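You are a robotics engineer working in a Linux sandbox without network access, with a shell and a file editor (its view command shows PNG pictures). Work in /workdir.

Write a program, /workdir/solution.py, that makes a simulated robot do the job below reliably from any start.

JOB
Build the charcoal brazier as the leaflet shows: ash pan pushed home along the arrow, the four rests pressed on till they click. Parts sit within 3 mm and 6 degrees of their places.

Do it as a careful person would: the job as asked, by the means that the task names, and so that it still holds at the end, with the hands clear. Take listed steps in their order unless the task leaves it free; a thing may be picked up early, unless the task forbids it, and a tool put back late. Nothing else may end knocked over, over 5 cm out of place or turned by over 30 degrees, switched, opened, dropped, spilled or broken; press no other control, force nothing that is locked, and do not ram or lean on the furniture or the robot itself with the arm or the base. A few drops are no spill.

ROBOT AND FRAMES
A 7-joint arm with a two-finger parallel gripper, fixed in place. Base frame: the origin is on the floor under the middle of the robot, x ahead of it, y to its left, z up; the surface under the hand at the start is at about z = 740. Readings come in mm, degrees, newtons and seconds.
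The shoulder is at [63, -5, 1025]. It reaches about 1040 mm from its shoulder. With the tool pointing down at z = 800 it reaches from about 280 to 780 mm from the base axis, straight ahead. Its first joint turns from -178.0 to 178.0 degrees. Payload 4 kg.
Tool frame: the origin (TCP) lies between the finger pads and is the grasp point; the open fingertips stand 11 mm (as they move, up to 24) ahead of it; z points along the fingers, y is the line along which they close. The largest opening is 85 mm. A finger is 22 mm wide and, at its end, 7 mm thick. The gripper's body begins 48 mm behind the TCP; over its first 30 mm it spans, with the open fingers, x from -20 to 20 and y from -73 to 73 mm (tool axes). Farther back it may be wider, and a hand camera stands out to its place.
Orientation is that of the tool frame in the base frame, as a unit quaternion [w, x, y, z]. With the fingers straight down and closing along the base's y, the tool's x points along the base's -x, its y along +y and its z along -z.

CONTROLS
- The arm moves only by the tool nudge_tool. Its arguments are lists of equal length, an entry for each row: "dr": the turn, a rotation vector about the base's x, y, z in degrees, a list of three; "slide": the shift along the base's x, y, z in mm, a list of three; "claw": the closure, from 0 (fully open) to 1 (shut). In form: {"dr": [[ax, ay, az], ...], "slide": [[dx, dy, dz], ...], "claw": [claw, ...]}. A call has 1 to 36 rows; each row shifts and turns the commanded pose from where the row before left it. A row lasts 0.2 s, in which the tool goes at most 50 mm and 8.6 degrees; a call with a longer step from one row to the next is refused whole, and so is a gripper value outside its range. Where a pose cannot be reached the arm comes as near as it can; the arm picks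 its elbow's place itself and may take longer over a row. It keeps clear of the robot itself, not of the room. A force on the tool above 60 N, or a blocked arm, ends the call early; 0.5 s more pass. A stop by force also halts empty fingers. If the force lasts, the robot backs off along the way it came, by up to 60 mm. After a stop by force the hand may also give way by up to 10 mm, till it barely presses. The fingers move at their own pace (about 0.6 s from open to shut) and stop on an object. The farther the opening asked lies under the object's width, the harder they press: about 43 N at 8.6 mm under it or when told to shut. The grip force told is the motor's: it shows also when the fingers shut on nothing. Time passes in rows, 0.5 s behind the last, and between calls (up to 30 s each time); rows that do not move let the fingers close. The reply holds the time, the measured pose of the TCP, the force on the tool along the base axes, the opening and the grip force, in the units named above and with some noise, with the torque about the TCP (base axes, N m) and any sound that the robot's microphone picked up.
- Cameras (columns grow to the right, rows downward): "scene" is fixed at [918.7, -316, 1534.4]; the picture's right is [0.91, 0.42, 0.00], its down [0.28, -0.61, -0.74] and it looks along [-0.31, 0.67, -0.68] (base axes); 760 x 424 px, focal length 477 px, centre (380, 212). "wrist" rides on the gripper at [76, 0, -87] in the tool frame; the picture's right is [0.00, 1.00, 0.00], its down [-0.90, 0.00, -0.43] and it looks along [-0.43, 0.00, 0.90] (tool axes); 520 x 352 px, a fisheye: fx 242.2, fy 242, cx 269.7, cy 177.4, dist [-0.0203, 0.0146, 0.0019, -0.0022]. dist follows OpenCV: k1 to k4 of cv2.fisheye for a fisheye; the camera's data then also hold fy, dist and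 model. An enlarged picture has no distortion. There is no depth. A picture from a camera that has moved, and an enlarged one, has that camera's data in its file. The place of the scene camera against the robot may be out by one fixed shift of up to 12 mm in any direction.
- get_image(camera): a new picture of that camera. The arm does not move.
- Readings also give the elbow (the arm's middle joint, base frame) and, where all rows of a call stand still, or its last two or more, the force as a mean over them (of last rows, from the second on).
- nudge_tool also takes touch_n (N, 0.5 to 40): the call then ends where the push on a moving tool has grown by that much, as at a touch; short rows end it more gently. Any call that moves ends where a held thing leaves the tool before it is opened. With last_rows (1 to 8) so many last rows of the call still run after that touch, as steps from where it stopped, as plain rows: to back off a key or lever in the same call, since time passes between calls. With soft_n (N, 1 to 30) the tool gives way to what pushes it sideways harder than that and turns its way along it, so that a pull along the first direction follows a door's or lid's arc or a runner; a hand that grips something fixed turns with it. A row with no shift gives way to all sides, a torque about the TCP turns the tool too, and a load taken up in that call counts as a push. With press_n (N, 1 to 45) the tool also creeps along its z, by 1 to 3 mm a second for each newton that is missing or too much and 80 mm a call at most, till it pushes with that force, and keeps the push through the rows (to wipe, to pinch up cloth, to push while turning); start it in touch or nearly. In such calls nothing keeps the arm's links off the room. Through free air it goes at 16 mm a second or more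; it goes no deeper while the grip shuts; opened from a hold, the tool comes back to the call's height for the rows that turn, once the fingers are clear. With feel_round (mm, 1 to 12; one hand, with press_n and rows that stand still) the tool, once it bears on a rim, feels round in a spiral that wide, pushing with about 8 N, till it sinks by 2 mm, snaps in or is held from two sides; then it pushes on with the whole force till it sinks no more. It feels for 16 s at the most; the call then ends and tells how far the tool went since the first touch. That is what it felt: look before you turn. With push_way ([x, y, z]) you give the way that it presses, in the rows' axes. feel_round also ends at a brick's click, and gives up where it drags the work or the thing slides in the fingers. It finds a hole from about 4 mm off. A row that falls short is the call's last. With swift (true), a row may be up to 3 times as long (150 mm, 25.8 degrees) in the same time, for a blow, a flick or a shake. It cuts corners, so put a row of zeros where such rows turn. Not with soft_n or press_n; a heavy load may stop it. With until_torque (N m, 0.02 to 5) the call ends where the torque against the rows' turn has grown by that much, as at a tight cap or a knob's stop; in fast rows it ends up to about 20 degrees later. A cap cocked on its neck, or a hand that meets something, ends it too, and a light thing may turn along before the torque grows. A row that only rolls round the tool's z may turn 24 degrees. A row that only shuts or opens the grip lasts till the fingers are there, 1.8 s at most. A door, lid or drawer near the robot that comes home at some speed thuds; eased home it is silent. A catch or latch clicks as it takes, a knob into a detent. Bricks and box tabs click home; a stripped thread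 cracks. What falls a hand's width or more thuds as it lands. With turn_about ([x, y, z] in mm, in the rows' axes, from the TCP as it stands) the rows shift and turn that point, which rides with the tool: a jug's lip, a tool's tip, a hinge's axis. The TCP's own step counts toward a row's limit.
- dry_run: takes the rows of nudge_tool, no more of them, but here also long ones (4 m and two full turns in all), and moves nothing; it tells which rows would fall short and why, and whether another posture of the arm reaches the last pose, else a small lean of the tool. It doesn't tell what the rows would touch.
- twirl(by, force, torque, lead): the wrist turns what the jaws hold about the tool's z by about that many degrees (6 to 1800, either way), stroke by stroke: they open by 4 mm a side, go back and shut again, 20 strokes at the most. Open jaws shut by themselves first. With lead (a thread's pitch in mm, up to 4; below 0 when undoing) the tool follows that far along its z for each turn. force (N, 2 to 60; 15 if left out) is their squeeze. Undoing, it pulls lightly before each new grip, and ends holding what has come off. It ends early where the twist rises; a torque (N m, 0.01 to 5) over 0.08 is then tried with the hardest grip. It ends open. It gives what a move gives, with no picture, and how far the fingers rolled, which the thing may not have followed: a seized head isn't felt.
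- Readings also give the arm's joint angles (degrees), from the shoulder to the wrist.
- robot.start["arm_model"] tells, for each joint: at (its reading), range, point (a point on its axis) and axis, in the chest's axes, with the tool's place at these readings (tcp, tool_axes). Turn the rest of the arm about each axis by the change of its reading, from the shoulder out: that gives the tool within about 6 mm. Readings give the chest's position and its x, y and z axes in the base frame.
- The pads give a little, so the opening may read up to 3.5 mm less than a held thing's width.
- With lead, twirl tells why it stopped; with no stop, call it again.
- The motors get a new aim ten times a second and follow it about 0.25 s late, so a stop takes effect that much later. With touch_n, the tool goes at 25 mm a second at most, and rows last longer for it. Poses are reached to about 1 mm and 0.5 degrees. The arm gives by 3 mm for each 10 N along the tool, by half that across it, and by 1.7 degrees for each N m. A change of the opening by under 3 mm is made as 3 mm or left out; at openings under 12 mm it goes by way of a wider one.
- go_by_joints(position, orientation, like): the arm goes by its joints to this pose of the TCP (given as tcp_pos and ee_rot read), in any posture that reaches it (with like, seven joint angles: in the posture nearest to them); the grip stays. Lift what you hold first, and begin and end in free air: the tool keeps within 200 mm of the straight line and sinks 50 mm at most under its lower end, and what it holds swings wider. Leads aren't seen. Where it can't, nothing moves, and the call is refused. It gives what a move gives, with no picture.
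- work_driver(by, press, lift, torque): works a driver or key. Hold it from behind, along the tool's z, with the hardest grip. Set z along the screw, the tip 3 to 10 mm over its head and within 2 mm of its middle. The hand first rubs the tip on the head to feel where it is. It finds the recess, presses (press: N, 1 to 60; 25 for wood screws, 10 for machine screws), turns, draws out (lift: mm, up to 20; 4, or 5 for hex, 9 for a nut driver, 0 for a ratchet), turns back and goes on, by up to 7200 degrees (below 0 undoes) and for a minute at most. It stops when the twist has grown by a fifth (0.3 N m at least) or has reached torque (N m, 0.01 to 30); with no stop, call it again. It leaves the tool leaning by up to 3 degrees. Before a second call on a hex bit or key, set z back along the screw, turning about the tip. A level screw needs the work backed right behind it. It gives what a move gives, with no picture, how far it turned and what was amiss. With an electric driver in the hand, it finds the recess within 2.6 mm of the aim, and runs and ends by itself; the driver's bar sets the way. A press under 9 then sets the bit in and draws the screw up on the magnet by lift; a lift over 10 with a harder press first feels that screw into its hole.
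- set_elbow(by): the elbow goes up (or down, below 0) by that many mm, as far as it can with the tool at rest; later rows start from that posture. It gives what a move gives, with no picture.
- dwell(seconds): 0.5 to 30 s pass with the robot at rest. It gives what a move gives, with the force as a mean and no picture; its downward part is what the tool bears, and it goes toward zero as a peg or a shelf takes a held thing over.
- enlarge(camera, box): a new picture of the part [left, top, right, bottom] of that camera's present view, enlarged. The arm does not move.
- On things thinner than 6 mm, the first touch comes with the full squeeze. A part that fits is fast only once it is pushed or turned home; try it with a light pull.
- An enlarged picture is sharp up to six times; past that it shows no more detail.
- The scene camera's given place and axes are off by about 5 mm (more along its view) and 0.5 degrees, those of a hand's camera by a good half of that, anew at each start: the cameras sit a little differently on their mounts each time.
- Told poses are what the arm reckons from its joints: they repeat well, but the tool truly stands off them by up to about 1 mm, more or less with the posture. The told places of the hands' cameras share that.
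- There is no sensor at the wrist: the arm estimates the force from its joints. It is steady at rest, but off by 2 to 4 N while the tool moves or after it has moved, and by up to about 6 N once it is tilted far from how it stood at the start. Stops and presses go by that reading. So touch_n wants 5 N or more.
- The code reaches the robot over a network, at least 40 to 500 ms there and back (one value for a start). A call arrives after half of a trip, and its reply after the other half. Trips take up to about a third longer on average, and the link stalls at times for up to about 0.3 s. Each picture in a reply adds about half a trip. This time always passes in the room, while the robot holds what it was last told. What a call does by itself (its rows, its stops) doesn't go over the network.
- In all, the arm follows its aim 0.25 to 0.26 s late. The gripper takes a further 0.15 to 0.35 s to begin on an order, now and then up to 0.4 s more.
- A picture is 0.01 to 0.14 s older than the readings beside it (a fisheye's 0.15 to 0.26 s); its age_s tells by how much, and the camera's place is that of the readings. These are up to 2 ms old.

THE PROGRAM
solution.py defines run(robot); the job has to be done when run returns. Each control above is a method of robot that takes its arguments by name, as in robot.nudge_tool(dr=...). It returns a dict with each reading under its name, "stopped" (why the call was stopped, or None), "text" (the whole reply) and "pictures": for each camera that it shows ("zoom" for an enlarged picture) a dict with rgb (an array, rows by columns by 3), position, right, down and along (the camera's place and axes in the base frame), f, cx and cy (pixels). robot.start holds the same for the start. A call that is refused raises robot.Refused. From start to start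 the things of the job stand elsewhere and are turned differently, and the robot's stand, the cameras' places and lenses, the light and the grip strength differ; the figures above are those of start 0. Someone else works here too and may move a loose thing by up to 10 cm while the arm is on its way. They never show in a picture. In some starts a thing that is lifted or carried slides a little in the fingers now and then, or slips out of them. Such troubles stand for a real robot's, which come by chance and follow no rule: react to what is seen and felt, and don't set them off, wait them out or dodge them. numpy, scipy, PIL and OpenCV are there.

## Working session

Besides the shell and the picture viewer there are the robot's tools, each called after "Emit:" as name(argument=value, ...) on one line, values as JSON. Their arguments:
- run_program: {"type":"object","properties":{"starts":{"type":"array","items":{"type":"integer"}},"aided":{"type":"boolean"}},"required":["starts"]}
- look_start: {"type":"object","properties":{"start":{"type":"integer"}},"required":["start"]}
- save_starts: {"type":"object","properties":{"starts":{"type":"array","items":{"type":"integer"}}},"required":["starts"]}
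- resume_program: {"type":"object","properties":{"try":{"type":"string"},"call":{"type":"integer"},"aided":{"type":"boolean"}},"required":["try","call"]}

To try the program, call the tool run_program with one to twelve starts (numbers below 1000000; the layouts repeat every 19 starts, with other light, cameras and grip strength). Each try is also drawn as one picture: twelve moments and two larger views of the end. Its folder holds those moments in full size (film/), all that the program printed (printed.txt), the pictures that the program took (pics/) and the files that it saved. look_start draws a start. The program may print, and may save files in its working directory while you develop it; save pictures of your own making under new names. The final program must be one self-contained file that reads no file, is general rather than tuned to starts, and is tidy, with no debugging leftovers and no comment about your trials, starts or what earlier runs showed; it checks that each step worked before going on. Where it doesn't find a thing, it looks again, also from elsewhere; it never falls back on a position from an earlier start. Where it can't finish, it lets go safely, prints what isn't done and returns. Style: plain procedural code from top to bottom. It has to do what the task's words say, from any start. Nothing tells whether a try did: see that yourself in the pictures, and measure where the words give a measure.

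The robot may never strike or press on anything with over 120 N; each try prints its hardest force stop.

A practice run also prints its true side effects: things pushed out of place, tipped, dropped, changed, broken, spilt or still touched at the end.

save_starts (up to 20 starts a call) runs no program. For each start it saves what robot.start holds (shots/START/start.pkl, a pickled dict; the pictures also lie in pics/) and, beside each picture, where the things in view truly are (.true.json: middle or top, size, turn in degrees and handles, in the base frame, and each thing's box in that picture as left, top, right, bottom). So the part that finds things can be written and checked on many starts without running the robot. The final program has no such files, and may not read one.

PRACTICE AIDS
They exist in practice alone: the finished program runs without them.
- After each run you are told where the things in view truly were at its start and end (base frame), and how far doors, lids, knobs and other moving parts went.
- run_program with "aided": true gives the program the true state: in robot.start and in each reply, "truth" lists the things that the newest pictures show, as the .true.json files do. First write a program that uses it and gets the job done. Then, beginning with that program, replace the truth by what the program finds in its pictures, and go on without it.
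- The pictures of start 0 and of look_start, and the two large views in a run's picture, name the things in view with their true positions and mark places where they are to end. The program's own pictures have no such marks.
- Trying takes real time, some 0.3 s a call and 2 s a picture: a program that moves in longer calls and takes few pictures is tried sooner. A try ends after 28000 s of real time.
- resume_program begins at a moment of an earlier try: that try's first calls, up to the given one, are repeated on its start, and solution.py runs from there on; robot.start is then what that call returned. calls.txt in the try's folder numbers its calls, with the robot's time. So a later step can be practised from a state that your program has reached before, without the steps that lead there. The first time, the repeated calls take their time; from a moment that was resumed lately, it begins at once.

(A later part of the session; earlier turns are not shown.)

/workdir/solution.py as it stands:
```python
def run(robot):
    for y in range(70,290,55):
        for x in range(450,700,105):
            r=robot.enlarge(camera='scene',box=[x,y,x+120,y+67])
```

View /workdir/pics/c.png

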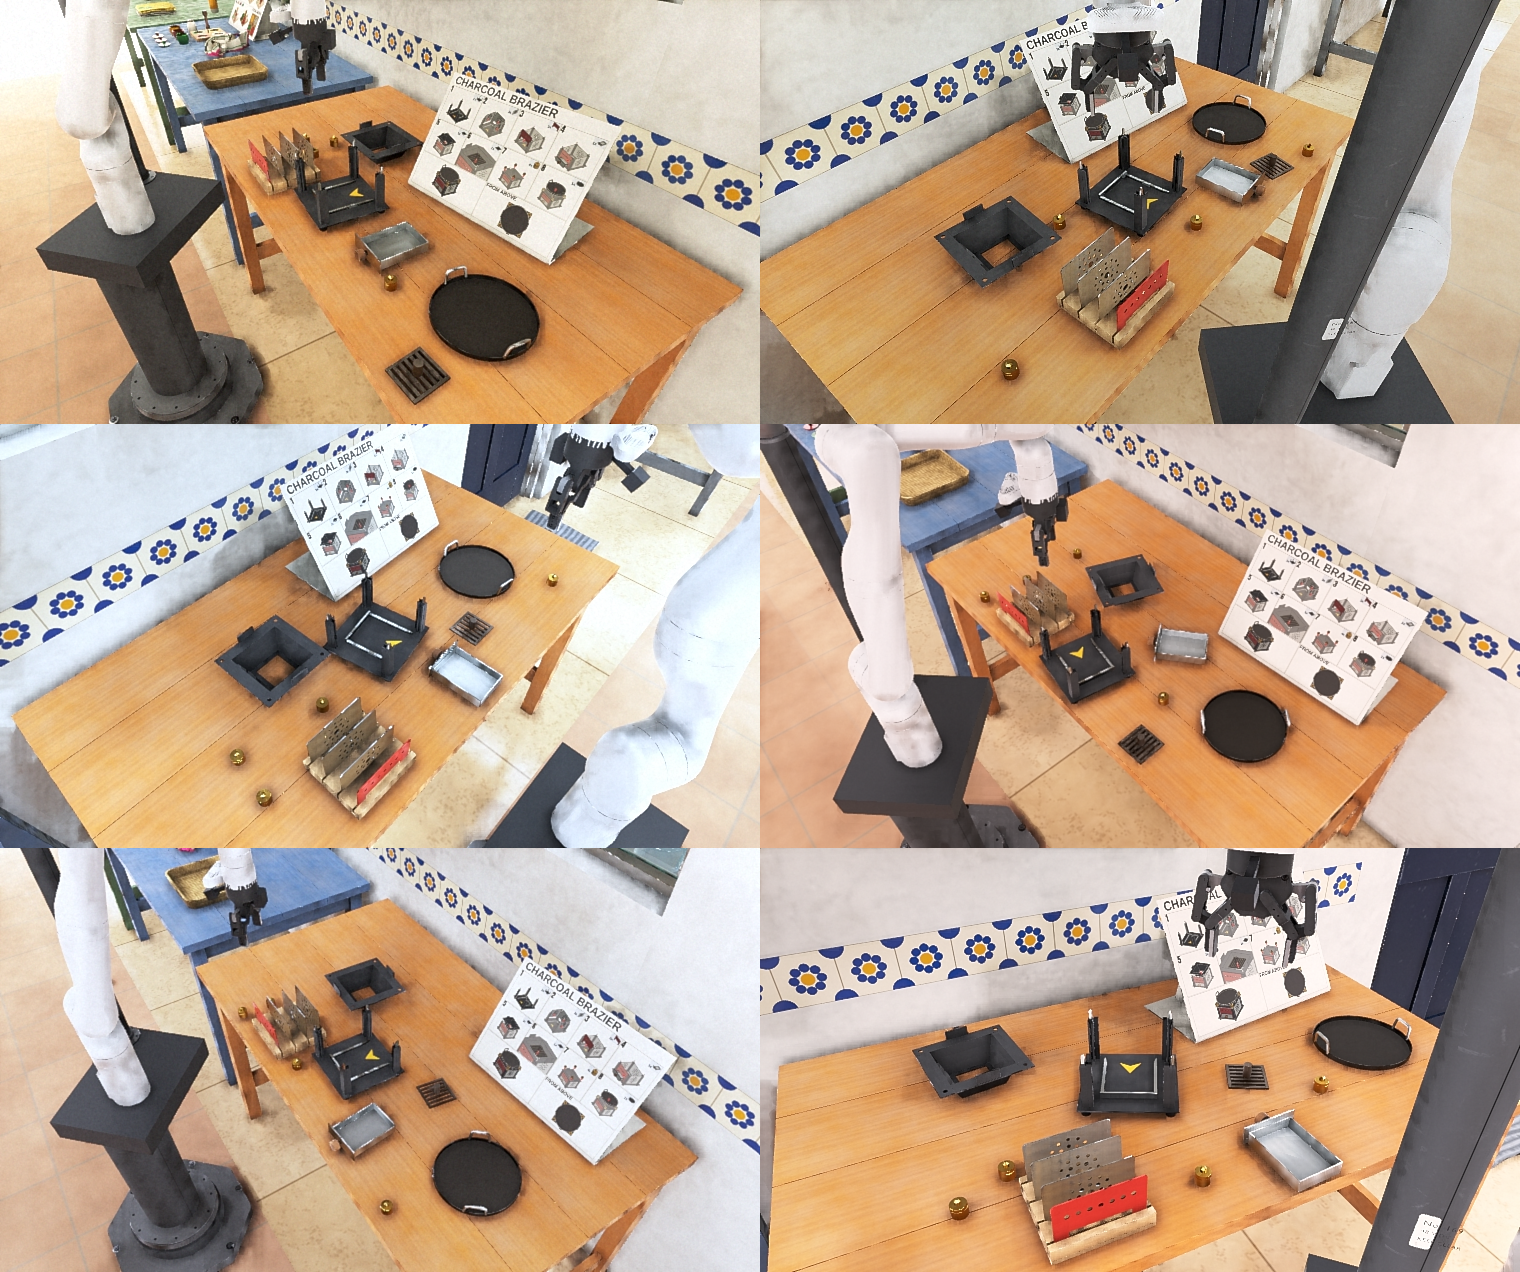

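```bash
cd /workdir; mkdir -p dev; cat > dev/explib.py <<'E'
import numpy as np, time, pickle
from scipy.spatial.transform import Rotation as Rot
def pose(r):
    q=r['ee_rot']; return np.array(r['tcp_pos'],float), Rot.from_quat([q[1],q[2],q[3],q[0]]).as_matrix()
def rz(a): return Rot.from_euler('z',a,degrees=True).as_matrix()
def rv(v): return Rot.from_rotvec(v,degrees=True).as_matrix()
DOWN=np.diag([-1.,1,-1])
S={}
def note(r):
    S['r']=r; return r
def brief(r):
    return ' '.join(f"{k}={r[k]}" for k in ('time_s','tcp_pos','contact_force','ft_torque','finger_gap','gripper_force','joint angles','stopped'))
def move(robot,p,R,claw=None,step=35,turn=8,hold=1,**kw):
    if claw is not None: S['claw']=claw
    p0,R0=pose(S['r'])
    d=np.array(p,float)-p0; w=Rot.from_matrix(R@R0.T).as_rotvec(degrees=True)
    n=int(max(1,np.ceil(np.linalg.norm(d)/step),np.ceil(np.linalg.norm(w)/turn)))
    while n>0:
        k=min(n,34) ; 
        N=n if k==n else n
        r=robot.nudge_tool(dr=[(w/n).tolist()]*k+[[0,0,0]]*hold,slide=[(d/n).tolist()]*k+[[0,0,0]]*hold,claw=[S.get('claw',0)]*(k+hold),**kw)
        note(r)
        d=d*(1-k/n); w=w*(1-k/n); n-=k
        if r['stopped']: break
    return r
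def quat(R):
    q=Rot.from_matrix(R).as_quat(); return [q[3],q[0],q[1],q[2]]
CAM_P=np.array([76,0,-87.]); 
a=np.array([-0.4288,0,0.9034]); CAM_R=np.array([[0,1,0],np.cross(a,[0,1,0]),a]).T
def view_pose(target,az,el,dist):
    "camera looks at target from azimuth az (direction of look), pitched el below the horizon"
    al=np.array([np.cos(np.radians(el))*np.cos(np.radians(az)),np.cos(np.radians(el))*np.sin(np.radians(az)),-np.sin(np.radians(el))])
    right=np.array([-np.sin(np.radians(az)),np.cos(np.radians(az)),0])
    return al,right
def cam_to_tool(c,al,right):
    Rc=np.array([right,np.cross(al,right),al]).T
    R=Rc@CAM_R.T
    return c-R@CAM_P,R
E
cat dev/explib.py > solution.py; cat >> solution.py <<'E'
def run(robot):
    note(robot.start)
    for y in range(70,290,55):
        for x in range(440,680,100):
            r=robot.enlarge(camera='scene',box=[x,y,x+120,y+67])
    p,R=pose(robot.start)
    r=move(robot,p+[50,0,0],R); print(r['text'],r.keys(),r['pictures'].keys())
    r=move(robot,[450,300,1050],rz(30)@R); print(r['text'])
    r=robot.get_image(camera='wrist'); print(r['text'],r.keys())
    for b in ([0,0,520,352],[160,100,380,250],[230,150,310,205],[0,0,100,352]):
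        r=robot.enlarge(camera='wrist',box=b); print(r['text'],r['pictures']['zoom']['rgb'].shape, {k:v for k,v in r['pictures']['zoom'].items() if k!='rgb'})
    r=robot.dry_run(dr=[[0,0,0]],slide=[[500,200,-200]],claw=[0]); print(r)
    r=robot.dry_run(dr=[[0,0,0]],slide=[[100,0,-200]],claw=[0]); print(r)
    r=robot.dwell(seconds=0.5); print(r['text'])
    for c in (0.25,0.5,0.75,0.9,1,0):
        r=note(robot.nudge_tool(dr=[[0,0,0]],slide=[[0,0,0]],claw=[c])); print(c,brief(r))
E
```

```text
(no output)
```

Emit:
run_program(starts=[2], aided=true)

```text
start 2: the program ran to its end; ended at 23 s after 28 calls; force stops 0; side effects: none; picture: runs/004_start2/film.png
truly, at the start (base frame, mm): brazier frame middle [573.0, 303.0, 803.0], turned 22.0 degrees; brazier front middle [200.0, 313.0, 793.0], turned -45.0 degrees; brazier wall middle [228.0, 342.0, 793.0], turned -45.0 degrees; brazier wall middle [259.0, 373.0, 793.0], turned -45.0 degrees; brazier wall middle [287.0, 401.0, 793.0], turned -45.0 degrees; ash pan middle [436.0, 161.0, 757.0], turned 53.0 degrees; fire bowl middle [446.0, 548.0, 775.0], turned 119.0 degrees; fire grate middle [680.0, -112.0, 756.0], turned 18.0 degrees; round griddle middle [750.0, 106.0, 760.0], turned 51.0 degrees; griddle rest middle [295.0, 465.0, 755.0], turned 132.0 degrees; griddle rest middle [157.0, 429.0, 755.0], turned 122.0 degrees; griddle rest middle [242.0, 569.0, 755.0], turned -110.0 degrees; griddle rest middle [495.0, 52.0, 755.0], turned -125.0 degrees
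truly, at the end (base frame, mm): brazier frame middle [573.0, 303.0, 803.0], turned 22.0 degrees; brazier front middle [200.0, 313.0, 793.0], turned -45.0 degrees; brazier wall middle [228.0, 342.0, 793.0], turned -45.0 degrees; brazier wall middle [259.0, 373.0, 793.0], turned -45.0 degrees; brazier wall middle [287.0, 401.0, 793.0], turned -45.0 degrees; ash pan middle [436.0, 161.0, 757.0], turned 53.0 degrees; fire bowl middle [446.0, 548.0, 775.0], turned 119.0 degrees; fire grate middle [680.0, -112.0, 756.0], turned 18.0 degrees; round griddle middle [750.0, 106.0, 760.0], turned 51.0 degrees; griddle rest middle [295.0, 465.0, 755.0], turned 132.0 degrees; griddle rest middle [157.0, 429.0, 755.0], turned 122.0 degrees; griddle rest middle [242.0, 569.0, 755.0], turned -110.0 degrees; griddle rest middle [495.0, 52.0, 755.0], turned -125.0 degrees
: [680.0, -112.0, 756.0], 'size': [76.0, 76.0, 32.0], 'yaw': 18.0, 'tilt': 0, 'foot_top_z': [740.0, 772.0]}, {'name': 'round griddle', 'centre': [750.0, 106.0, 760.0], 'size': [202.0, 198.0, 40.0], 'yaw': 51.0, 'tilt': 0, 'foot_top_z': [740.0, 780.0]}, {'name': 'griddle rest', 'centre': [295.0, 465.0, 755.0], 'size': [26.0, 26.0, 31.0], 'yaw': 132.0, 'tilt': 0, 'foot_top_z': [740.0, 771.0]}, {'name': 'griddle rest', 'centre': [157.0, 429.0, 755.0], 'size': [26.0, 26.0, 31.0], 'yaw': 122.0, 'tilt': 0, 'foot_top_z': [740.0, 771.0]}, {'name': 'griddle rest', 'centre': [242.0, 569.0, 755.0], 'size': [26.0, 26.0, 31.0], 'yaw': -110.0, 'tilt': 0, 'foot_top_z': [740.0, 771.0]}, {'name': 'griddle rest', 'centre': [495.0, 52.0, 755.0], 'size': [26.0, 26.0, 31.0], 'yaw': -125.0, 'tilt': 0, 'foot_top_z': [740.0, 771.0]}], 'pictures': {}}
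time_s: 14.1
tcp_pos: [449.9, 300.1, 1050.2]
ee_rot: [-0.001, -0.258, 0.966, 0.001]
contact_force: [0.1, 0.8, -1.2]
mean force: [0.08, 0.87, -1.19]
ft_torque: [-0.09, 0.08, -0.1]
finger_gap: 85.1
gripper_force: 0.1
joint angles: [33.4, 25.8, -6.5, 72.5, 2.7, 82.0, 170.3]
elbow: [215.2, 96.0, 1403.9]
chest position: [-0.1, -0.0, 1024.7]
chest axes: [[1.0, 0.0, 0.0], [0.0, 1.0, 0.0], [0.0, 0.0, 1.0]]
0.25 time_s=15.6 tcp_pos=[449.9, 300.1, 1050.2] contact_force=[0.1, 0.8, -1.1] ft_torque=[-0.09, 0.1, -0.1] finger_gap=64.5 gripper_force=0.1 joint angles=[33.4, 25.8, -6.5, 72.5, 2.7, 82.0, 170.3] stopped=None
0.5 time_s=17.0 tcp_pos=[449.9, 300.1, 1050.2] contact_force=[0.1, 0.8, -1.2] ft_torque=[-0.1, 0.08, -0.1] finger_gap=42.5 gripper_force=0.1 joint angles=[33.4, 25.8, -6.5, 72.5, 2.7, 82.0, 170.3] stopped=None
0.75 time_s=18.5 tcp_pos=[449.9, 300.1, 1050.2] contact_force=[0.2, 0.8, -1.1] ft_torque=[-0.1, 0.09, -0.1] finger_gap=21.1 gripper_force=0.0 joint angles=[33.4, 25.8, -6.5, 72.5, 2.7, 82.0, 170.3] stopped=None
0.9 time_s=19.9 tcp_pos=[449.9, 300.1, 1050.2] contact_force=[0.1, 0.8, -1.2] ft_torque=[-0.08, 0.08, -0.1] finger_gap=8.4 gripper_force=0.2 joint angles=[33.4, 25.8, -6.5, 72.5, 2.7, 82.0, 170.3] stopped=None
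1 time_s=21.3 tcp_pos=[449.9, 300.1, 1050.2] contact_force=[0.0, 0.8, -1.2] ft_torque=[-0.1, 0.06, -0.09] finger_gap=0.0 gripper_force=28.1 joint angles=[33.4, 25.8, -6.5, 72.5, 2.7, 82.0, 170.3] stopped=None
0 time_s=22.9 tcp_pos=[449.9, 300.1, 1050.2] contact_force=[0.1, 0.8, -1.2] ft_torque=[-0.1, 0.08, -0.1] finger_gap=85.1 gripper_force=0.0 joint angles=[33.4, 25.8, -6.5, 72.5, 2.7, 82.0, 170.3] stopped=None
```

```bash
cd /workdir; cat runs/004_start2/printed.txt; ls runs/004_start2/pics/*png
```

```text
time_s: 7.7
tcp_pos: [332.4, 363.2, 1088.8]
ee_rot: [0.0, 0.0, 1.0, -0.001]
contact_force: [1.3, 0.1, -1.7]
ft_torque: [-0.02, 0.16, -0.17]
finger_gap: 85.1
gripper_force: 0.0
joint angles: [53.5, 19.5, 0.7, 74.7, -0.2, 85.9, 127.2]
elbow: [148.0, 109.9, 1421.1]
joints allow a turn about the tool's z of: [350.0, -50.0]
chest position: [-0.1, -0.0, 1024.7]
chest axes: [[1.0, 0.0, 0.0], [0.0, 1.0, 0.0], [0.0, 0.0, 1.0]] dict_keys(['stopped', 'text', 'time_s', 'tcp_pos', 'ee_rot', 'contact_force', 'ft_torque', 'finger_gap', 'gripper_force', 'joint angles', 'elbow', "joints allow a turn about the tool's z of", 'chest position', 'chest axes', 'truth', 'pictures']) dict_keys([])
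time_s: 9.5
tcp_pos: [449.7, 300.1, 1050.2]
ee_rot: [-0.002, -0.258, 0.966, 0.0]
contact_force: [-0.8, 1.0, -0.6]
ft_torque: [-0.17, -0.02, -0.05]
finger_gap: 85.1
gripper_force: 0.1
joint angles: [33.4, 25.8, -6.5, 72.5, 2.7, 82.0, 170.3]
elbow: [215.2, 96.0, 1403.9]
joints allow a turn about the tool's z of: [360.0, -10.0]
chest position: [-0.1, -0.0, 1024.7]
chest axes: [[1.0, -0.0001, 0.0], [0.0001, 1.0, 0.0], [0.0, 0.0, 1.0]]
taken dict_keys(['stopped', 'text', 'taken', 'truth', 'pictures'])
0.50 times; it has an f, cx and cy of its own (520, 520, 3) {'position': array([ 383.8,  263.5, 1137. ]), 'right': array([-0.4991,  0.8665,  0.0037]), 'down': array([0.7841, 0.4498, 0.4278]), 'along': array([ 0.3691,  0.2165, -0.9039]), 'f': 121.3, 'cx': 259.8, 'cy': 259.8, 'age_s': 0.18}
2.10 times; it has an f, cx and cy of its own (520, 520, 3) {'position': array([ 383.8,  263.5, 1137. ]), 'right': array([-0.4991,  0.8665,  0.0038]), 'down': array([0.7841, 0.4498, 0.4278]), 'along': array([ 0.369 ,  0.2165, -0.9039]), 'f': 509.1, 'cx': 259.0, 'cy': 265.9, 'age_s': 0.166}
6.41 times; it has an f, cx and cy of its own (520, 520, 3) {'position': array([ 383.8,  263.5, 1137.1]), 'right': array([-0.4991,  0.8665,  0.0038]), 'down': array([0.7841, 0.4497, 0.4279]), 'along': array([ 0.3691,  0.2166, -0.9039]), 'f': 1551.3, 'cx': 257.7, 'cy': 259.0, 'age_s': 0.176}
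0.50 times; it has an f, cx and cy of its own (520, 520, 3) {'position': array([ 383.8,  263.5, 1137.1]), 'right': array([-0.499 ,  0.8665,  0.0038]), 'down': array([0.7841, 0.4497, 0.4279]), 'along': array([ 0.3691,  0.2166, -0.9039]), 'f': 121.3, 'cx': 259.8, 'cy': 259.8, 'age_s': 0.186}
{'stopped': None, 'text': 'would fall short: row 1 (row 1: joint 7 at its end (1 is at the shoulder); short by 362.0 mm and 0.0 degrees; no clear posture reaches the last pose from here)', 'would fall short': 'row 1 (row 1: joint 7 at its end (1 is at the shoulder); short by 362.0 mm and 0.0 degrees; no clear posture reaches the last pose from here)', 'truth': [{'name': 'brazier frame', 'centre': [573.0, 303.0, 803.0], 'size': [180.0, 180.0, 126.0], 'yaw': 22.0, 'tilt': 0, 'foot_top_z': [740.0, 866.0]}, {'name': 'brazier front', 'centre': [200.0, 313.0, 793.0], 'size': [136.0, 2.0, 90.0], 'yaw': -45.0, 'tilt': 2, 'foot_top_z': [748.0, 838.0]}, {'name': 'brazier wall', 'centre': [228.0, 342.0, 793.0], 'size': [136.0, 2.0, 90.0], 'yaw': -45.0, 'tilt': 2, 'foot_top_z': [748.0, 838.0]}, {'name': 'brazier wall', 'centre': [259.0, 373.0, 793.0], 'size': [136.0, 2.0, 90.0], 'yaw': -45.0, 'tilt': 2, 'foot_top_z': [748.0, 838.0]}, {'name': 'brazier wall', 'centre': [287.0, 401.0, 793.0], 'size': [136.0, 2.0, 90.0], 'yaw': -45.0, 'tilt': 2, 'foot_top_z': [748.0, 838.0]}, {'name': 'ash pan', 'centre': [436.0, 161.0, 757.0], 'size': [106.0, 153.0, 35.0], 'yaw': 53.0, 'tilt': 0, 'foot_top_z': [740.0, 775.0]}, {'name': 'fire bowl', 'centre': [446.0, 548.0, 775.0], 'size': [176.0, 176.0, 70.0], 'yaw': 119.0, 'tilt': 0, 'foot_top_z': [740.0, 810.0]}, {'name': 'fire grate', 'centre': [680.0, -112.0, 756.0], 'size': [76.0, 76.0, 32.0], 'yaw': 18.0, 'tilt': 0, 'foot_top_z': [740.0, 772.0]}, {'name': 'round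 griddle', 'centre': [750.0, 106.0, 760.0], 'size': [202.0, 198.0, 40.0], 'yaw': 51.0, 'tilt': 0, 'foot_top_z': [740.0, 780.0]}, {'name': 'griddle rest', 'centre': [295.0, 465.0, 755.0], 'size': [26.0, 26.0, 31.0], 'yaw': 132.0, 'tilt': 0, 'foot_top_z': [740.0, 771.0]}, {'name': 'griddle rest', 'centre': [157.0, 429.0, 755.0], 'size': [26.0, 26.0, 31.0], 'yaw': 122.0, 'tilt': 0, 'foot_top_z': [740.0, 771.0]}, {'name': 'griddle rest', 'centre': [242.0, 569.0, 755.0], 'size': [26.0, 26.0, 31.0], 'yaw': -110.0, 'tilt': 0, 'foot_top_z': [740.0, 771.0]}, {'name': 'griddle rest', 'centre': [495.0, 52.0, 755.0], 'size': [26.0, 26.0, 31.0], 'yaw': -125.0, 'tilt': 0, 'foot_top_z': [740.0, 771.0]}], 'pictures': {}}
{'stopped': None, 'text': 'every row is in reach', 'every row is in reach': '', 'truth': [{'name': 'brazier frame', 'centre': [573.0, 303.0, 803.0], 'size': [180.0, 180.0, 126.0], 'yaw': 22.0, 'tilt': 0, 'foot_top_z': [740.0, 866.0]}, {'name': 'brazier front', 'centre': [200.0, 313.0, 793.0], 'size': [136.0, 2.0, 90.0], 'yaw': -45.0, 'tilt': 2, 'foot_top_z': [748.0, 838.0]}, {'name': 'brazier wall', 'centre': [228.0, 342.0, 793.0], 'size': [136.0, 2.0, 90.0], 'yaw': -45.0, 'tilt': 2, 'foot_top_z': [748.0, 838.0]}, {'name': 'brazier wall', 'centre': [259.0, 373.0, 793.0], 'size': [136.0, 2.0, 90.0], 'yaw': -45.0, 'tilt': 2, 'foot_top_z': [748.0, 838.0]}, {'name': 'brazier wall', 'centre': [287.0, 401.0, 793.0], 'size': [136.0, 2.0, 90.0], 'yaw': -45.0, 'tilt': 2, 'foot_top_z': [748.0, 838.0]}, {'name': 'ash pan', 'centre': [436.0, 161.0, 757.0], 'size': [106.0, 153.0, 35.0], 'yaw': 53.0, 'tilt': 0, 'foot_top_z': [740.0, 775.0]}, {'name': 'fire bowl', 'centre': [446.0, 548.0, 775.0], 'size': [176.0, 176.0, 70.0], 'yaw': 119.0, 'tilt': 0, 'foot_top_z': [740.0, 810.0]}, {'name':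 'fire grate', 'centre': [680.0, -112.0, 756.0], 'size': [76.0, 76.0, 32.0], 'yaw': 18.0, 'tilt': 0, 'foot_top_z': [740.0, 772.0]}, {'name': 'round griddle', 'centre': [750.0, 106.0, 760.0], 'size': [202.0, 198.0, 40.0], 'yaw': 51.0, 'tilt': 0, 'foot_top_z': [740.0, 780.0]}, {'name': 'griddle rest', 'centre': [295.0, 465.0, 755.0], 'size': [26.0, 26.0, 31.0], 'yaw': 132.0, 'tilt': 0, 'foot_top_z': [740.0, 771.0]}, {'name': 'griddle rest', 'centre': [157.0, 429.0, 755.0], 'size': [26.0, 26.0, 31.0], 'yaw': 122.0, 'tilt': 0, 'foot_top_z': [740.0, 771.0]}, {'name': 'griddle rest', 'centre': [242.0, 569.0, 755.0], 'size': [26.0, 26.0, 31.0], 'yaw': -110.0, 'tilt': 0, 'foot_top_z': [740.0, 771.0]}, {'name': 'griddle rest', 'centre': [495.0, 52.0, 755.0], 'size': [26.0, 26.0, 31.0], 'yaw': -125.0, 'tilt': 0, 'foot_top_z': [740.0, 771.0]}], 'pictures': {}}
time_s: 14.1
tcp_pos: [449.9, 300.1, 1050.2]
ee_rot: [-0.001, -0.258, 0.966, 0.001]
contact_force: [0.1, 0.8, -1.2]
mean force: [0.08, 0.87, -1.19]
ft_torque: [-0.09, 0.08, -0.1]
finger_gap: 85.1
gripper_force: 0.1
joint angles: [33.4, 25.8, -6.5, 72.5, 2.7, 82.0, 170.3]
elbow: [215.2, 96.0, 1403.9]
chest position: [-0.1, -0.0, 1024.7]
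chest axes: [[1.0, 0.0, 0.0], [0.0, 1.0, 0.0], [0.0, 0.0, 1.0]]
0.25 time_s=15.6 tcp_pos=[449.9, 300.1, 1050.2] contact_force=[0.1, 0.8, -1.1] ft_torque=[-0.09, 0.1, -0.1] finger_gap=64.5 gripper_force=0.1 joint angles=[33.4, 25.8, -6.5, 72.5, 2.7, 82.0, 170.3] stopped=None
0.5 time_s=17.0 tcp_pos=[449.9, 300.1, 1050.2] contact_force=[0.1, 0.8, -1.2] ft_torque=[-0.1, 0.08, -0.1] finger_gap=42.5 gripper_force=0.1 joint angles=[33.4, 25.8, -6.5, 72.5, 2.7, 82.0, 170.3] stopped=None
0.75 time_s=18.5 tcp_pos=[449.9, 300.1, 1050.2] contact_force=[0.2, 0.8, -1.1] ft_torque=[-0.1, 0.09, -0.1] finger_gap=21.1 gripper_force=0.0 joint angles=[33.4, 25.8, -6.5, 72.5, 2.7, 82.0, 170.3] stopped=None
0.9 time_s=19.9 tcp_pos=[449.9, 300.1, 1050.2] contact_force=[0.1, 0.8, -1.2] ft_torque=[-0.08, 0.08, -0.1] finger_gap=8.4 gripper_force=0.2 joint angles=[33.4, 25.8, -6.5, 72.5, 2.7, 82.0, 170.3] stopped=None
1 time_s=21.3 tcp_pos=[449.9, 300.1, 1050.2] contact_force=[0.0, 0.8, -1.2] ft_torque=[-0.1, 0.06, -0.09] finger_gap=0.0 gripper_force=28.1 joint angles=[33.4, 25.8, -6.5, 72.5, 2.7, 82.0, 170.3] stopped=None
0 time_s=22.9 tcp_pos=[449.9, 300.1, 1050.2] contact_force=[0.1, 0.8, -1.2] ft_torque=[-0.1, 0.08, -0.1] finger_gap=85.1 gripper_force=0.0 joint angles=[33.4, 25.8, -6.5, 72.5, 2.7, 82.0, 170.3] stopped=None
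runs/004_start2/pics/000_scene.png
runs/004_start2/pics/000_wrist.png
runs/004_start2/pics/001_zoom.png
runs/004_start2/pics/002_zoom.png
runs/004_start2/pics/003_zoom.png
runs/004_start2/pics/004_zoom.png
runs/004_start2/pics/005_zoom.png
runs/004_start2/pics/006_zoom.png
runs/004_start2/pics/007_zoom.png
runs/004_start2/pics/008_zoom.png
runs/004_start2/pics/009_zoom.png
runs/004_start2/pics/010_zoom.png
runs/004_start2/pics/012_zoom.png
runs/004_start2/pics/013_zoom.png
runs/004_start2/pics/016_wrist.png
runs/004_start2/pics/017_zoom.png
runs/004_start2/pics/019_zoom.png
runs/004_start2/pics/020_zoom.png
runs/004_start2/pics/021_zoom.png
```

```bash
cd /workdir; cat > dev/leaf.py <<'E'
import cv2,json,glob,numpy as np
fs=sorted(glob.glob('runs/004_start2/pics/*zoom.png'))[:12]
j0=json.load(open('runs/004_start2/pics/000_scene.json'))
# leaflet corners in scene px
src=np.float32([[506,66],[681,141],[612,284],[449,174]])
W,H=1680,1188
Hm=cv2.getPerspectiveTransform(src,np.float32([[0,0],[W,0],[W,H],[0,H]]))
out=np.zeros((H,W,3),np.uint8)
for f in fs:
    j=json.load(open(f[:-3]+'json')); im=cv2.imread(f)
    s=j0['f']/j['f']
    A=np.array([[s,0,j0['cx']-s*j['cx']],[0,s,j0['cy']-s*j['cy']],[0,0,1]])
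    w=cv2.warpPerspective(im,Hm@A,(W,H),flags=cv2.INTER_CUBIC); m=cv2.warpPerspective(np.ones(im.shape[:2],np.uint8),Hm@A,(W,H))
    m=cv2.erode(m,np.ones((7,7)))
    out[m>0]=w[m>0]
cv2.imwrite('pics/a.png',out)
E
python3 dev/leaf.py
```

```text
(no output)
```

View /workdir/pics/a.png

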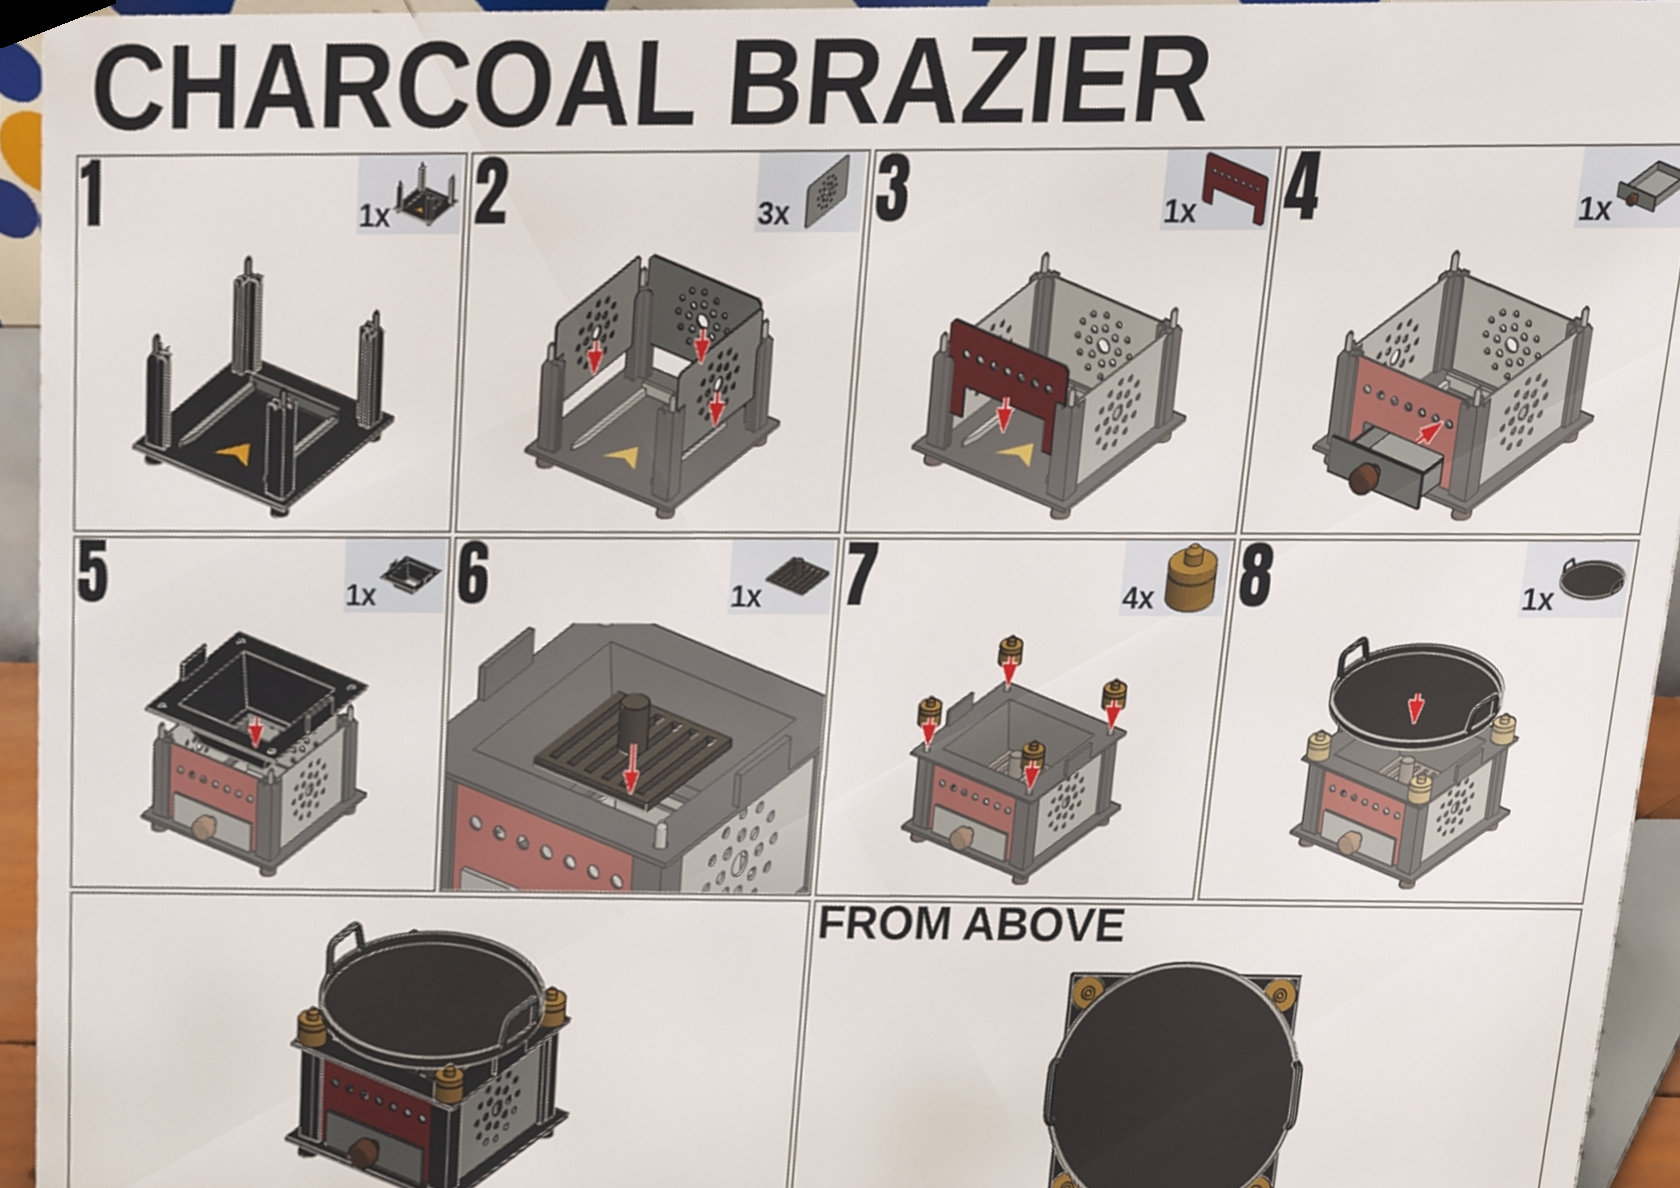

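```bash
cd /workdir; cat >> dev/explib.py <<'E'
def fish(p,cam):
    v=np.atleast_2d(p)-cam['position']; x,y,z=v@cam['right'],v@cam['down'],v@cam['along']
    r=np.hypot(x,y)+1e-9; t=np.arctan2(r,z); k=cam['dist']; td=t*(1+k[0]*t**2+k[1]*t**4+k[2]*t**6+k[3]*t**8)
    return np.c_[cam['cx']+cam['f']*td*x/r,cam['cy']+cam['fy']*td*y/r]
SHOTS=[]
def shot(robot,tag,half):
    c=(269.7,177.4)
    r=robot.enlarge(camera='wrist',box=[int(c[0]-half),int(c[1]-half),int(c[0]+half),int(c[1]+half)])
    z=r['pictures']['zoom']; z['tag']=tag; z['pose']=pose(S['r']); SHOTS.append(z)
def go(robot,p,R):
    try:
        note(robot.go_by_joints(position=list(map(float,p)),orientation=quat(R)))
        note(robot.dwell(seconds=0.5)); return True
    except robot.Refused as e:
        print('refused',np.round(p),str(e)[:100]); return False
E
cat dev/explib.py > solution.py; cat >> solution.py <<'E'
def run(robot):
    note(robot.start)
    T={t['name'].split()[-1]:t for t in robot.start['truth']}
    for name,dist,rad,views in (('frame',330,135,[(0,89),(0,62),(90,62),(180,62),(270,62),(135,50),(200,40)]),
        ('front',300,100,[(0,89),(90,55),(0,62),(180,62),(270,62)]),
        ('pan',280,100,[(0,89),(0,55),(90,55),(180,55),(270,55)]),
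        ('grate',240,62,[(0,89),(0,55),(90,60),(-90,55)]),
        ('rest',220,30,[(0,89),(0,50),(90,55)]),
        ('griddle',330,120,[(90,89),(0,62),(90,50),(45,50),(135,55)]),
        ('bowl',330,135,[(0,89),(0,62),(-45,50),(-90,45),(-135,55)])):
        t=T[name]; c=np.array(t['centre'])
        for az,el in views:
            az+=t['yaw']
            al,right=view_pose(c,az,el,dist)
            right=-right
            p,R=cam_to_tool(c-al*dist,al,right)
            if R[2,2]>-0.5 or p[2]<900:
                p,R=cam_to_tool(c-al*dist,al,-right)
            p0,R0=pose(S['r'])
            if p0[2]<1000: move(robot,[p0[0],p0[1],1010],R0)
            if go(robot,[p[0],p[1],max(p[2],1010)],R):
                if p[2]<1010: move(robot,p,R,hold=2)
                shot(robot,name,242*np.arctan(rad/dist))
                print(name,az,el,np.round(p),np.round(R[:,2],2),S['r']['joint angles'],S['r']['stopped'])
    pickle.dump((SHOTS,robot.start['truth']),open('shots.pkl','wb'))
E
```

```text
(no output)
```

Emit:
run_program(starts=[0], aided=true)

```text
start 0: the program ran to its end; ended at 275 s after 130 calls; force stops 0; side effects: none; picture: runs/005_start0/film.png
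truly, at the start (base frame, mm): brazier frame middle [604.0, 405.0, 803.0], turned -129.0 degrees; brazier front middle [236.0, 419.0, 793.0], turned -45.0 degrees; brazier wall middle [264.0, 448.0, 793.0], turned -45.0 degrees; brazier wall middle [295.0, 479.0, 793.0], turned -45.0 degrees; brazier wall middle [323.0, 507.0, 793.0], turned -45.0 degrees; ash pan middle [436.0, 265.0, 757.0], turned -163.0 degrees; fire bowl middle [486.0, 707.0, 775.0], turned 108.0 degrees; fire grate middle [675.0, 38.0, 756.0], turned 53.0 degrees; round griddle middle [761.0, 220.0, 760.0], turned -64.0 degrees; griddle rest middle [279.0, 682.0, 755.0], turned 168.0 degrees; griddle rest middle [228.0, 644.0, 755.0], turned -14.0 degrees; griddle rest middle [434.0, 497.0, 755.0], turned -117.0 degrees; griddle rest middle [558.0, 94.0, 755.0], turned 9.0 degrees
truly, at the end (base frame, mm): brazier frame middle [604.0, 405.0, 803.0], turned -129.0 degrees; brazier front middle [236.0, 419.0, 793.0], turned -45.0 degrees; brazier wall middle [264.0, 448.0, 793.0], turned -45.0 degrees; brazier wall middle [295.0, 479.0, 793.0], turned -45.0 degrees; brazier wall middle [323.0, 507.0, 793.0], turned -45.0 degrees; ash pan middle [436.0, 265.0, 757.0], turned -163.0 degrees; fire bowl middle [486.0, 707.0, 775.0], turned 108.0 degrees; fire grate middle [675.0, 38.0, 756.0], turned 53.0 degrees; round griddle middle [761.0, 220.0, 760.0], turned -64.0 degrees; griddle rest middle [279.0, 682.0, 755.0], turned 168.0 degrees; griddle rest middle [228.0, 644.0, 755.0], turned -14.0 degrees; griddle rest middle [434.0, 497.0, 755.0], turned -117.0 degrees; griddle rest middle [558.0, 94.0, 755.0], turned 9.0 degrees
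4, 50.8, -109.2] None
front -45.0 89 [212. 443. 981.] [ 0.31 -0.31 -0.9 ] [82.2, 36.1, -3.5, 73.7, 21.9, 88.1, -134.2] None
front 45.0 55 [178. 361. 966.] [ 0.12  0.12 -0.99] [19.5, 28.2, -78.4, 111.9, 40.8, 61.3, 110.4] None
refused [ 154.  501. 1010.] it found no way there; nothing moved
front 135.0 62 [318. 337. 945.] [-0.57  0.57 -0.6 ] [-16.9, 58.2, -67.5, 99.8, -1.7, 56.7, 97.2] None
refused [ 318.  501. 1010.] it found no way there; nothing moved
pan -163.0 89 [469. 275. 925.] [-0.43 -0.13 -0.9 ] [14.5, 56.4, -41.4, 55.4, 20.6, 101.1, 148.6] None
pan -163.0 55 [504. 286. 913.] [-0.16 -0.05 -0.99] [39.2, 42.8, 15.7, 69.6, -12.7, 78.4, -6.2] None
pan -73.0 55 [415. 333. 913.] [ 0.05 -0.16 -0.99] [30.8, 38.2, -30.0, 84.0, 27.0, 70.6, 39.8] None
pan 17.0 55 [368. 244. 913.] [ 0.16  0.05 -0.99] [-9.4, 37.3, -76.1, 115.3, 52.4, 58.8, 105.8] None
pan 107.0 55 [457. 197. 913.] [-0.05  0.16 -0.99] [17.2, 26.0, -3.1, 100.2, -10.6, 53.8, -86.9] None
refused [ 693.   61. 1010.] it found no way there; nothing moved
grate 53.0 55 [646.  -0. 880.] [ 0.1   0.13 -0.99] [2.6, 42.1, 12.9, 77.6, -20.2, 57.5, -109.9] None
grate 143.0 60 [705.  16. 883.] [-0.06  0.05 -1.  ] [-2.5, 58.2, -7.8, 42.5, 3.9, 83.3, -39.3] None
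grate -37.0 55 [637.  67. 880.] [ 0.13 -0.1  -0.99] [-7.3, 45.2, -32.9, 79.0, 36.1, 60.0, 108.6] None
refused [ 587.   99. 1010.] it found no way there; nothing moved
rest 9.0 50 [513.  87. 859.] [ 0.25  0.04 -0.97] [-24.2, 37.3, -51.9, 113.6, 54.8, 38.7, 128.4] None
rest 99.0 55 [564.  58. 862.] [-0.03  0.16 -0.99] [4.7, 38.1, 6.8, 88.8, -16.5, 56.0, -70.8] None
griddle 26.0 89 [729. 205. 978.] [ 0.4   0.19 -0.9 ] [-0.7, 42.9, -31.4, 67.9, 23.6, 48.5, -4.2] None
refused [ 704.  337. 1010.] it found no way there; nothing moved
griddle 26.0 50 [656. 169. 948.] [ 0.23  0.11 -0.97] [26.6, 37.4, 22.4, 75.6, -21.1, 56.6, -154.4] None
griddle -19.0 50 [651. 258. 948.] [ 0.24 -0.08 -0.97] [15.7, 46.2, -28.9, 62.2, 34.9, 69.6, 115.2] None
griddle 71.0 55 [729. 126. 957.] [ 0.05  0.16 -0.99] [7.7, 54.3, 3.8, 37.0, -11.9, 84.9, -114.2] None
refused [ 497.  674. 1010.] it found no way there; nothing moved
bowl 108.0 62 [526. 583. 953.] [-0.25  0.76 -0.6 ] [19.2, 61.4, -35.9, 54.6, -24.5, 54.5, 86.5] None
bowl 63.0 50 [433. 603. 963.] [ 0.11  0.22 -0.97] [38.5, 62.9, -71.6, 46.1, 63.0, 82.6, 160.7] None
bowl 18.0 45 [360. 666. 952.] [ 0.32  0.1  -0.94] [65.1, 58.6, -27.1, 35.6, 40.3, 80.0, 115.9] None
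refused [ 397.  752. 1010.] it found no way there; nothing moved
```

```bash
cd /workdir; ls runs/005_start0; cp runs/005_start0/shots.pkl dev/shots0.pkl; cat > dev/mont.py <<'E'
import pickle,sys,cv2,numpy as np
def mont(ims,cols,fn):
    ims=list(ims)
    while len(ims)%cols: ims.append(ims[0]*0)
    cv2.imwrite(fn,np.vstack([np.hstack(ims[i:i+cols]) for i in range(0,len(ims),cols)])[...,::-1])
if __name__=='__main__':
    S,T=pickle.load(open('dev/shots0.pkl','rb'))
    print([(i,s['tag']) for i,s in enumerate(S)])
    mont([s['rgb'] for s in S if s['tag']=='frame'][:6],3,'pics/a.png')
E
python3 dev/mont.py
```

```text
calls.txt
film
film.png
pics
printed.txt
shots.pkl
solution.py
[(0, 'frame'), (1, 'frame'), (2, 'frame'), (3, 'frame'), (4, 'front'), (5, 'front'), (6, 'front'), (7, 'pan'), (8, 'pan'), (9, 'pan'), (10, 'pan'), (11, 'pan'), (12, 'grate'), (13, 'grate'), (14, 'grate'), (15, 'rest'), (16, 'rest'), (17, 'griddle'), (18, 'griddle'), (19, 'griddle'), (20, 'griddle'), (21, 'bowl'), (22, 'bowl'), (23, 'bowl')]
```

View /workdir/pics/a.png

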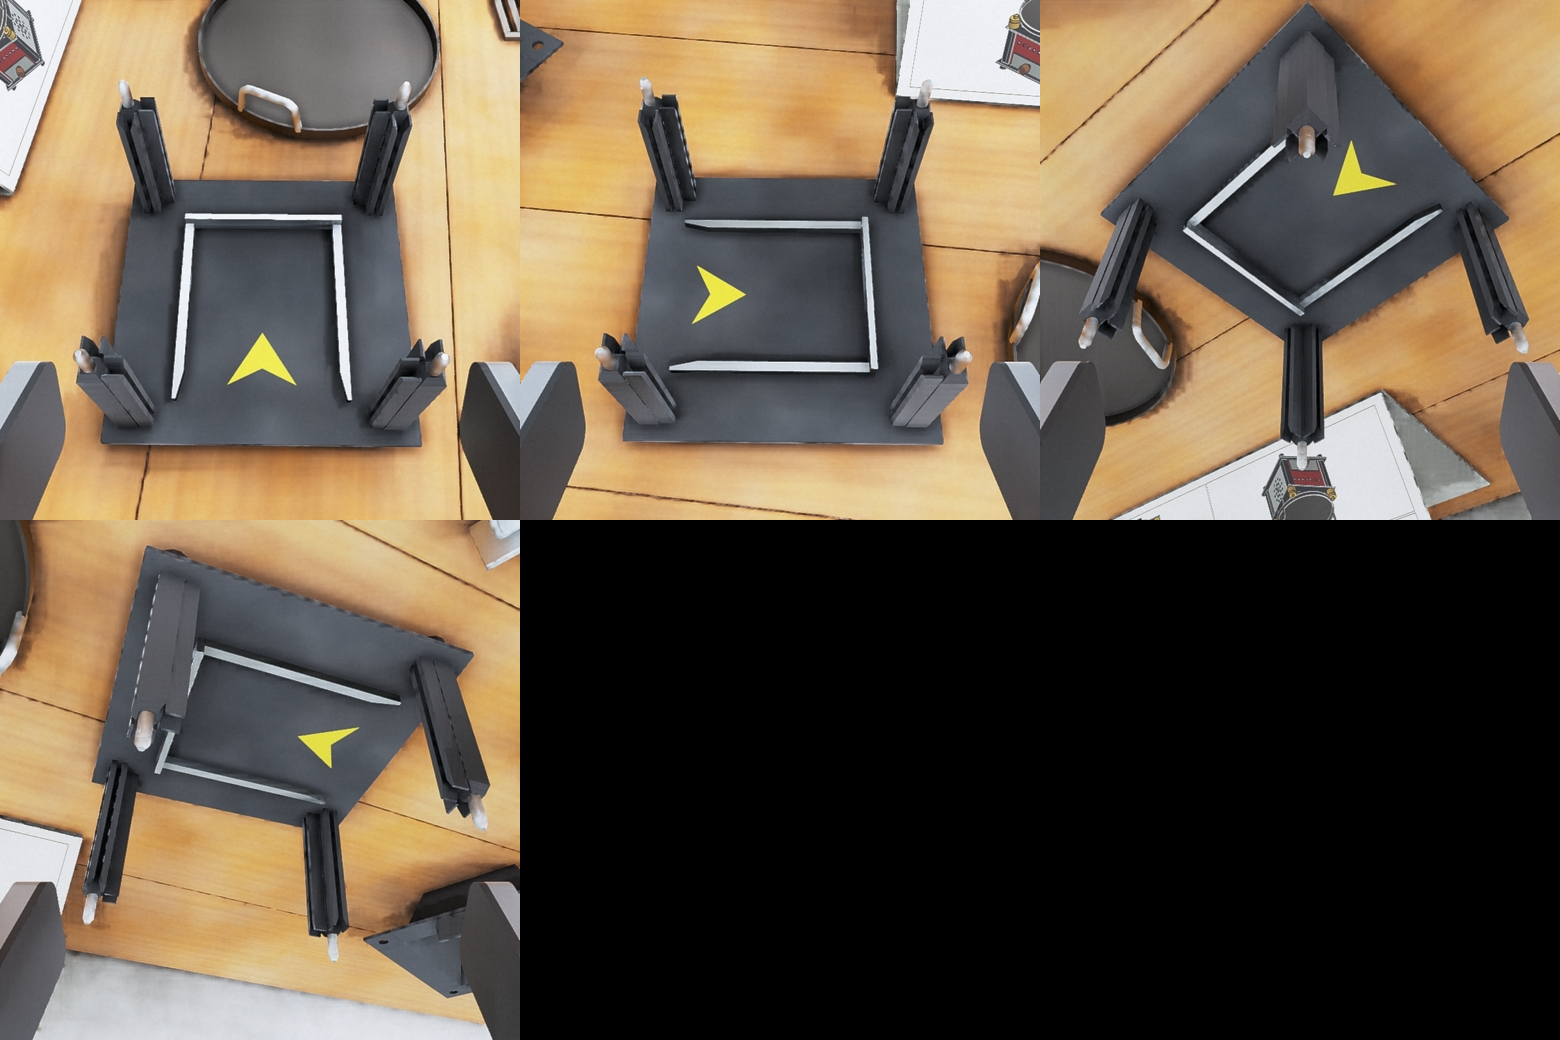

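```bash
cd /workdir; python3 -c "
import sys; sys.path.insert(0,'dev')
from mont import *
S,T=pickle.load(open('dev/shots0.pkl','rb'))
mont([S[i]['rgb'] for i in (4,5,6,7,8,9,10,11,12)],3,'pics/a.png')
mont([S[i]['rgb'] for i in (14,15,17,18,19,20,21,22,23)],3,'pics/b.png')
"
```

```text
(no output)
```

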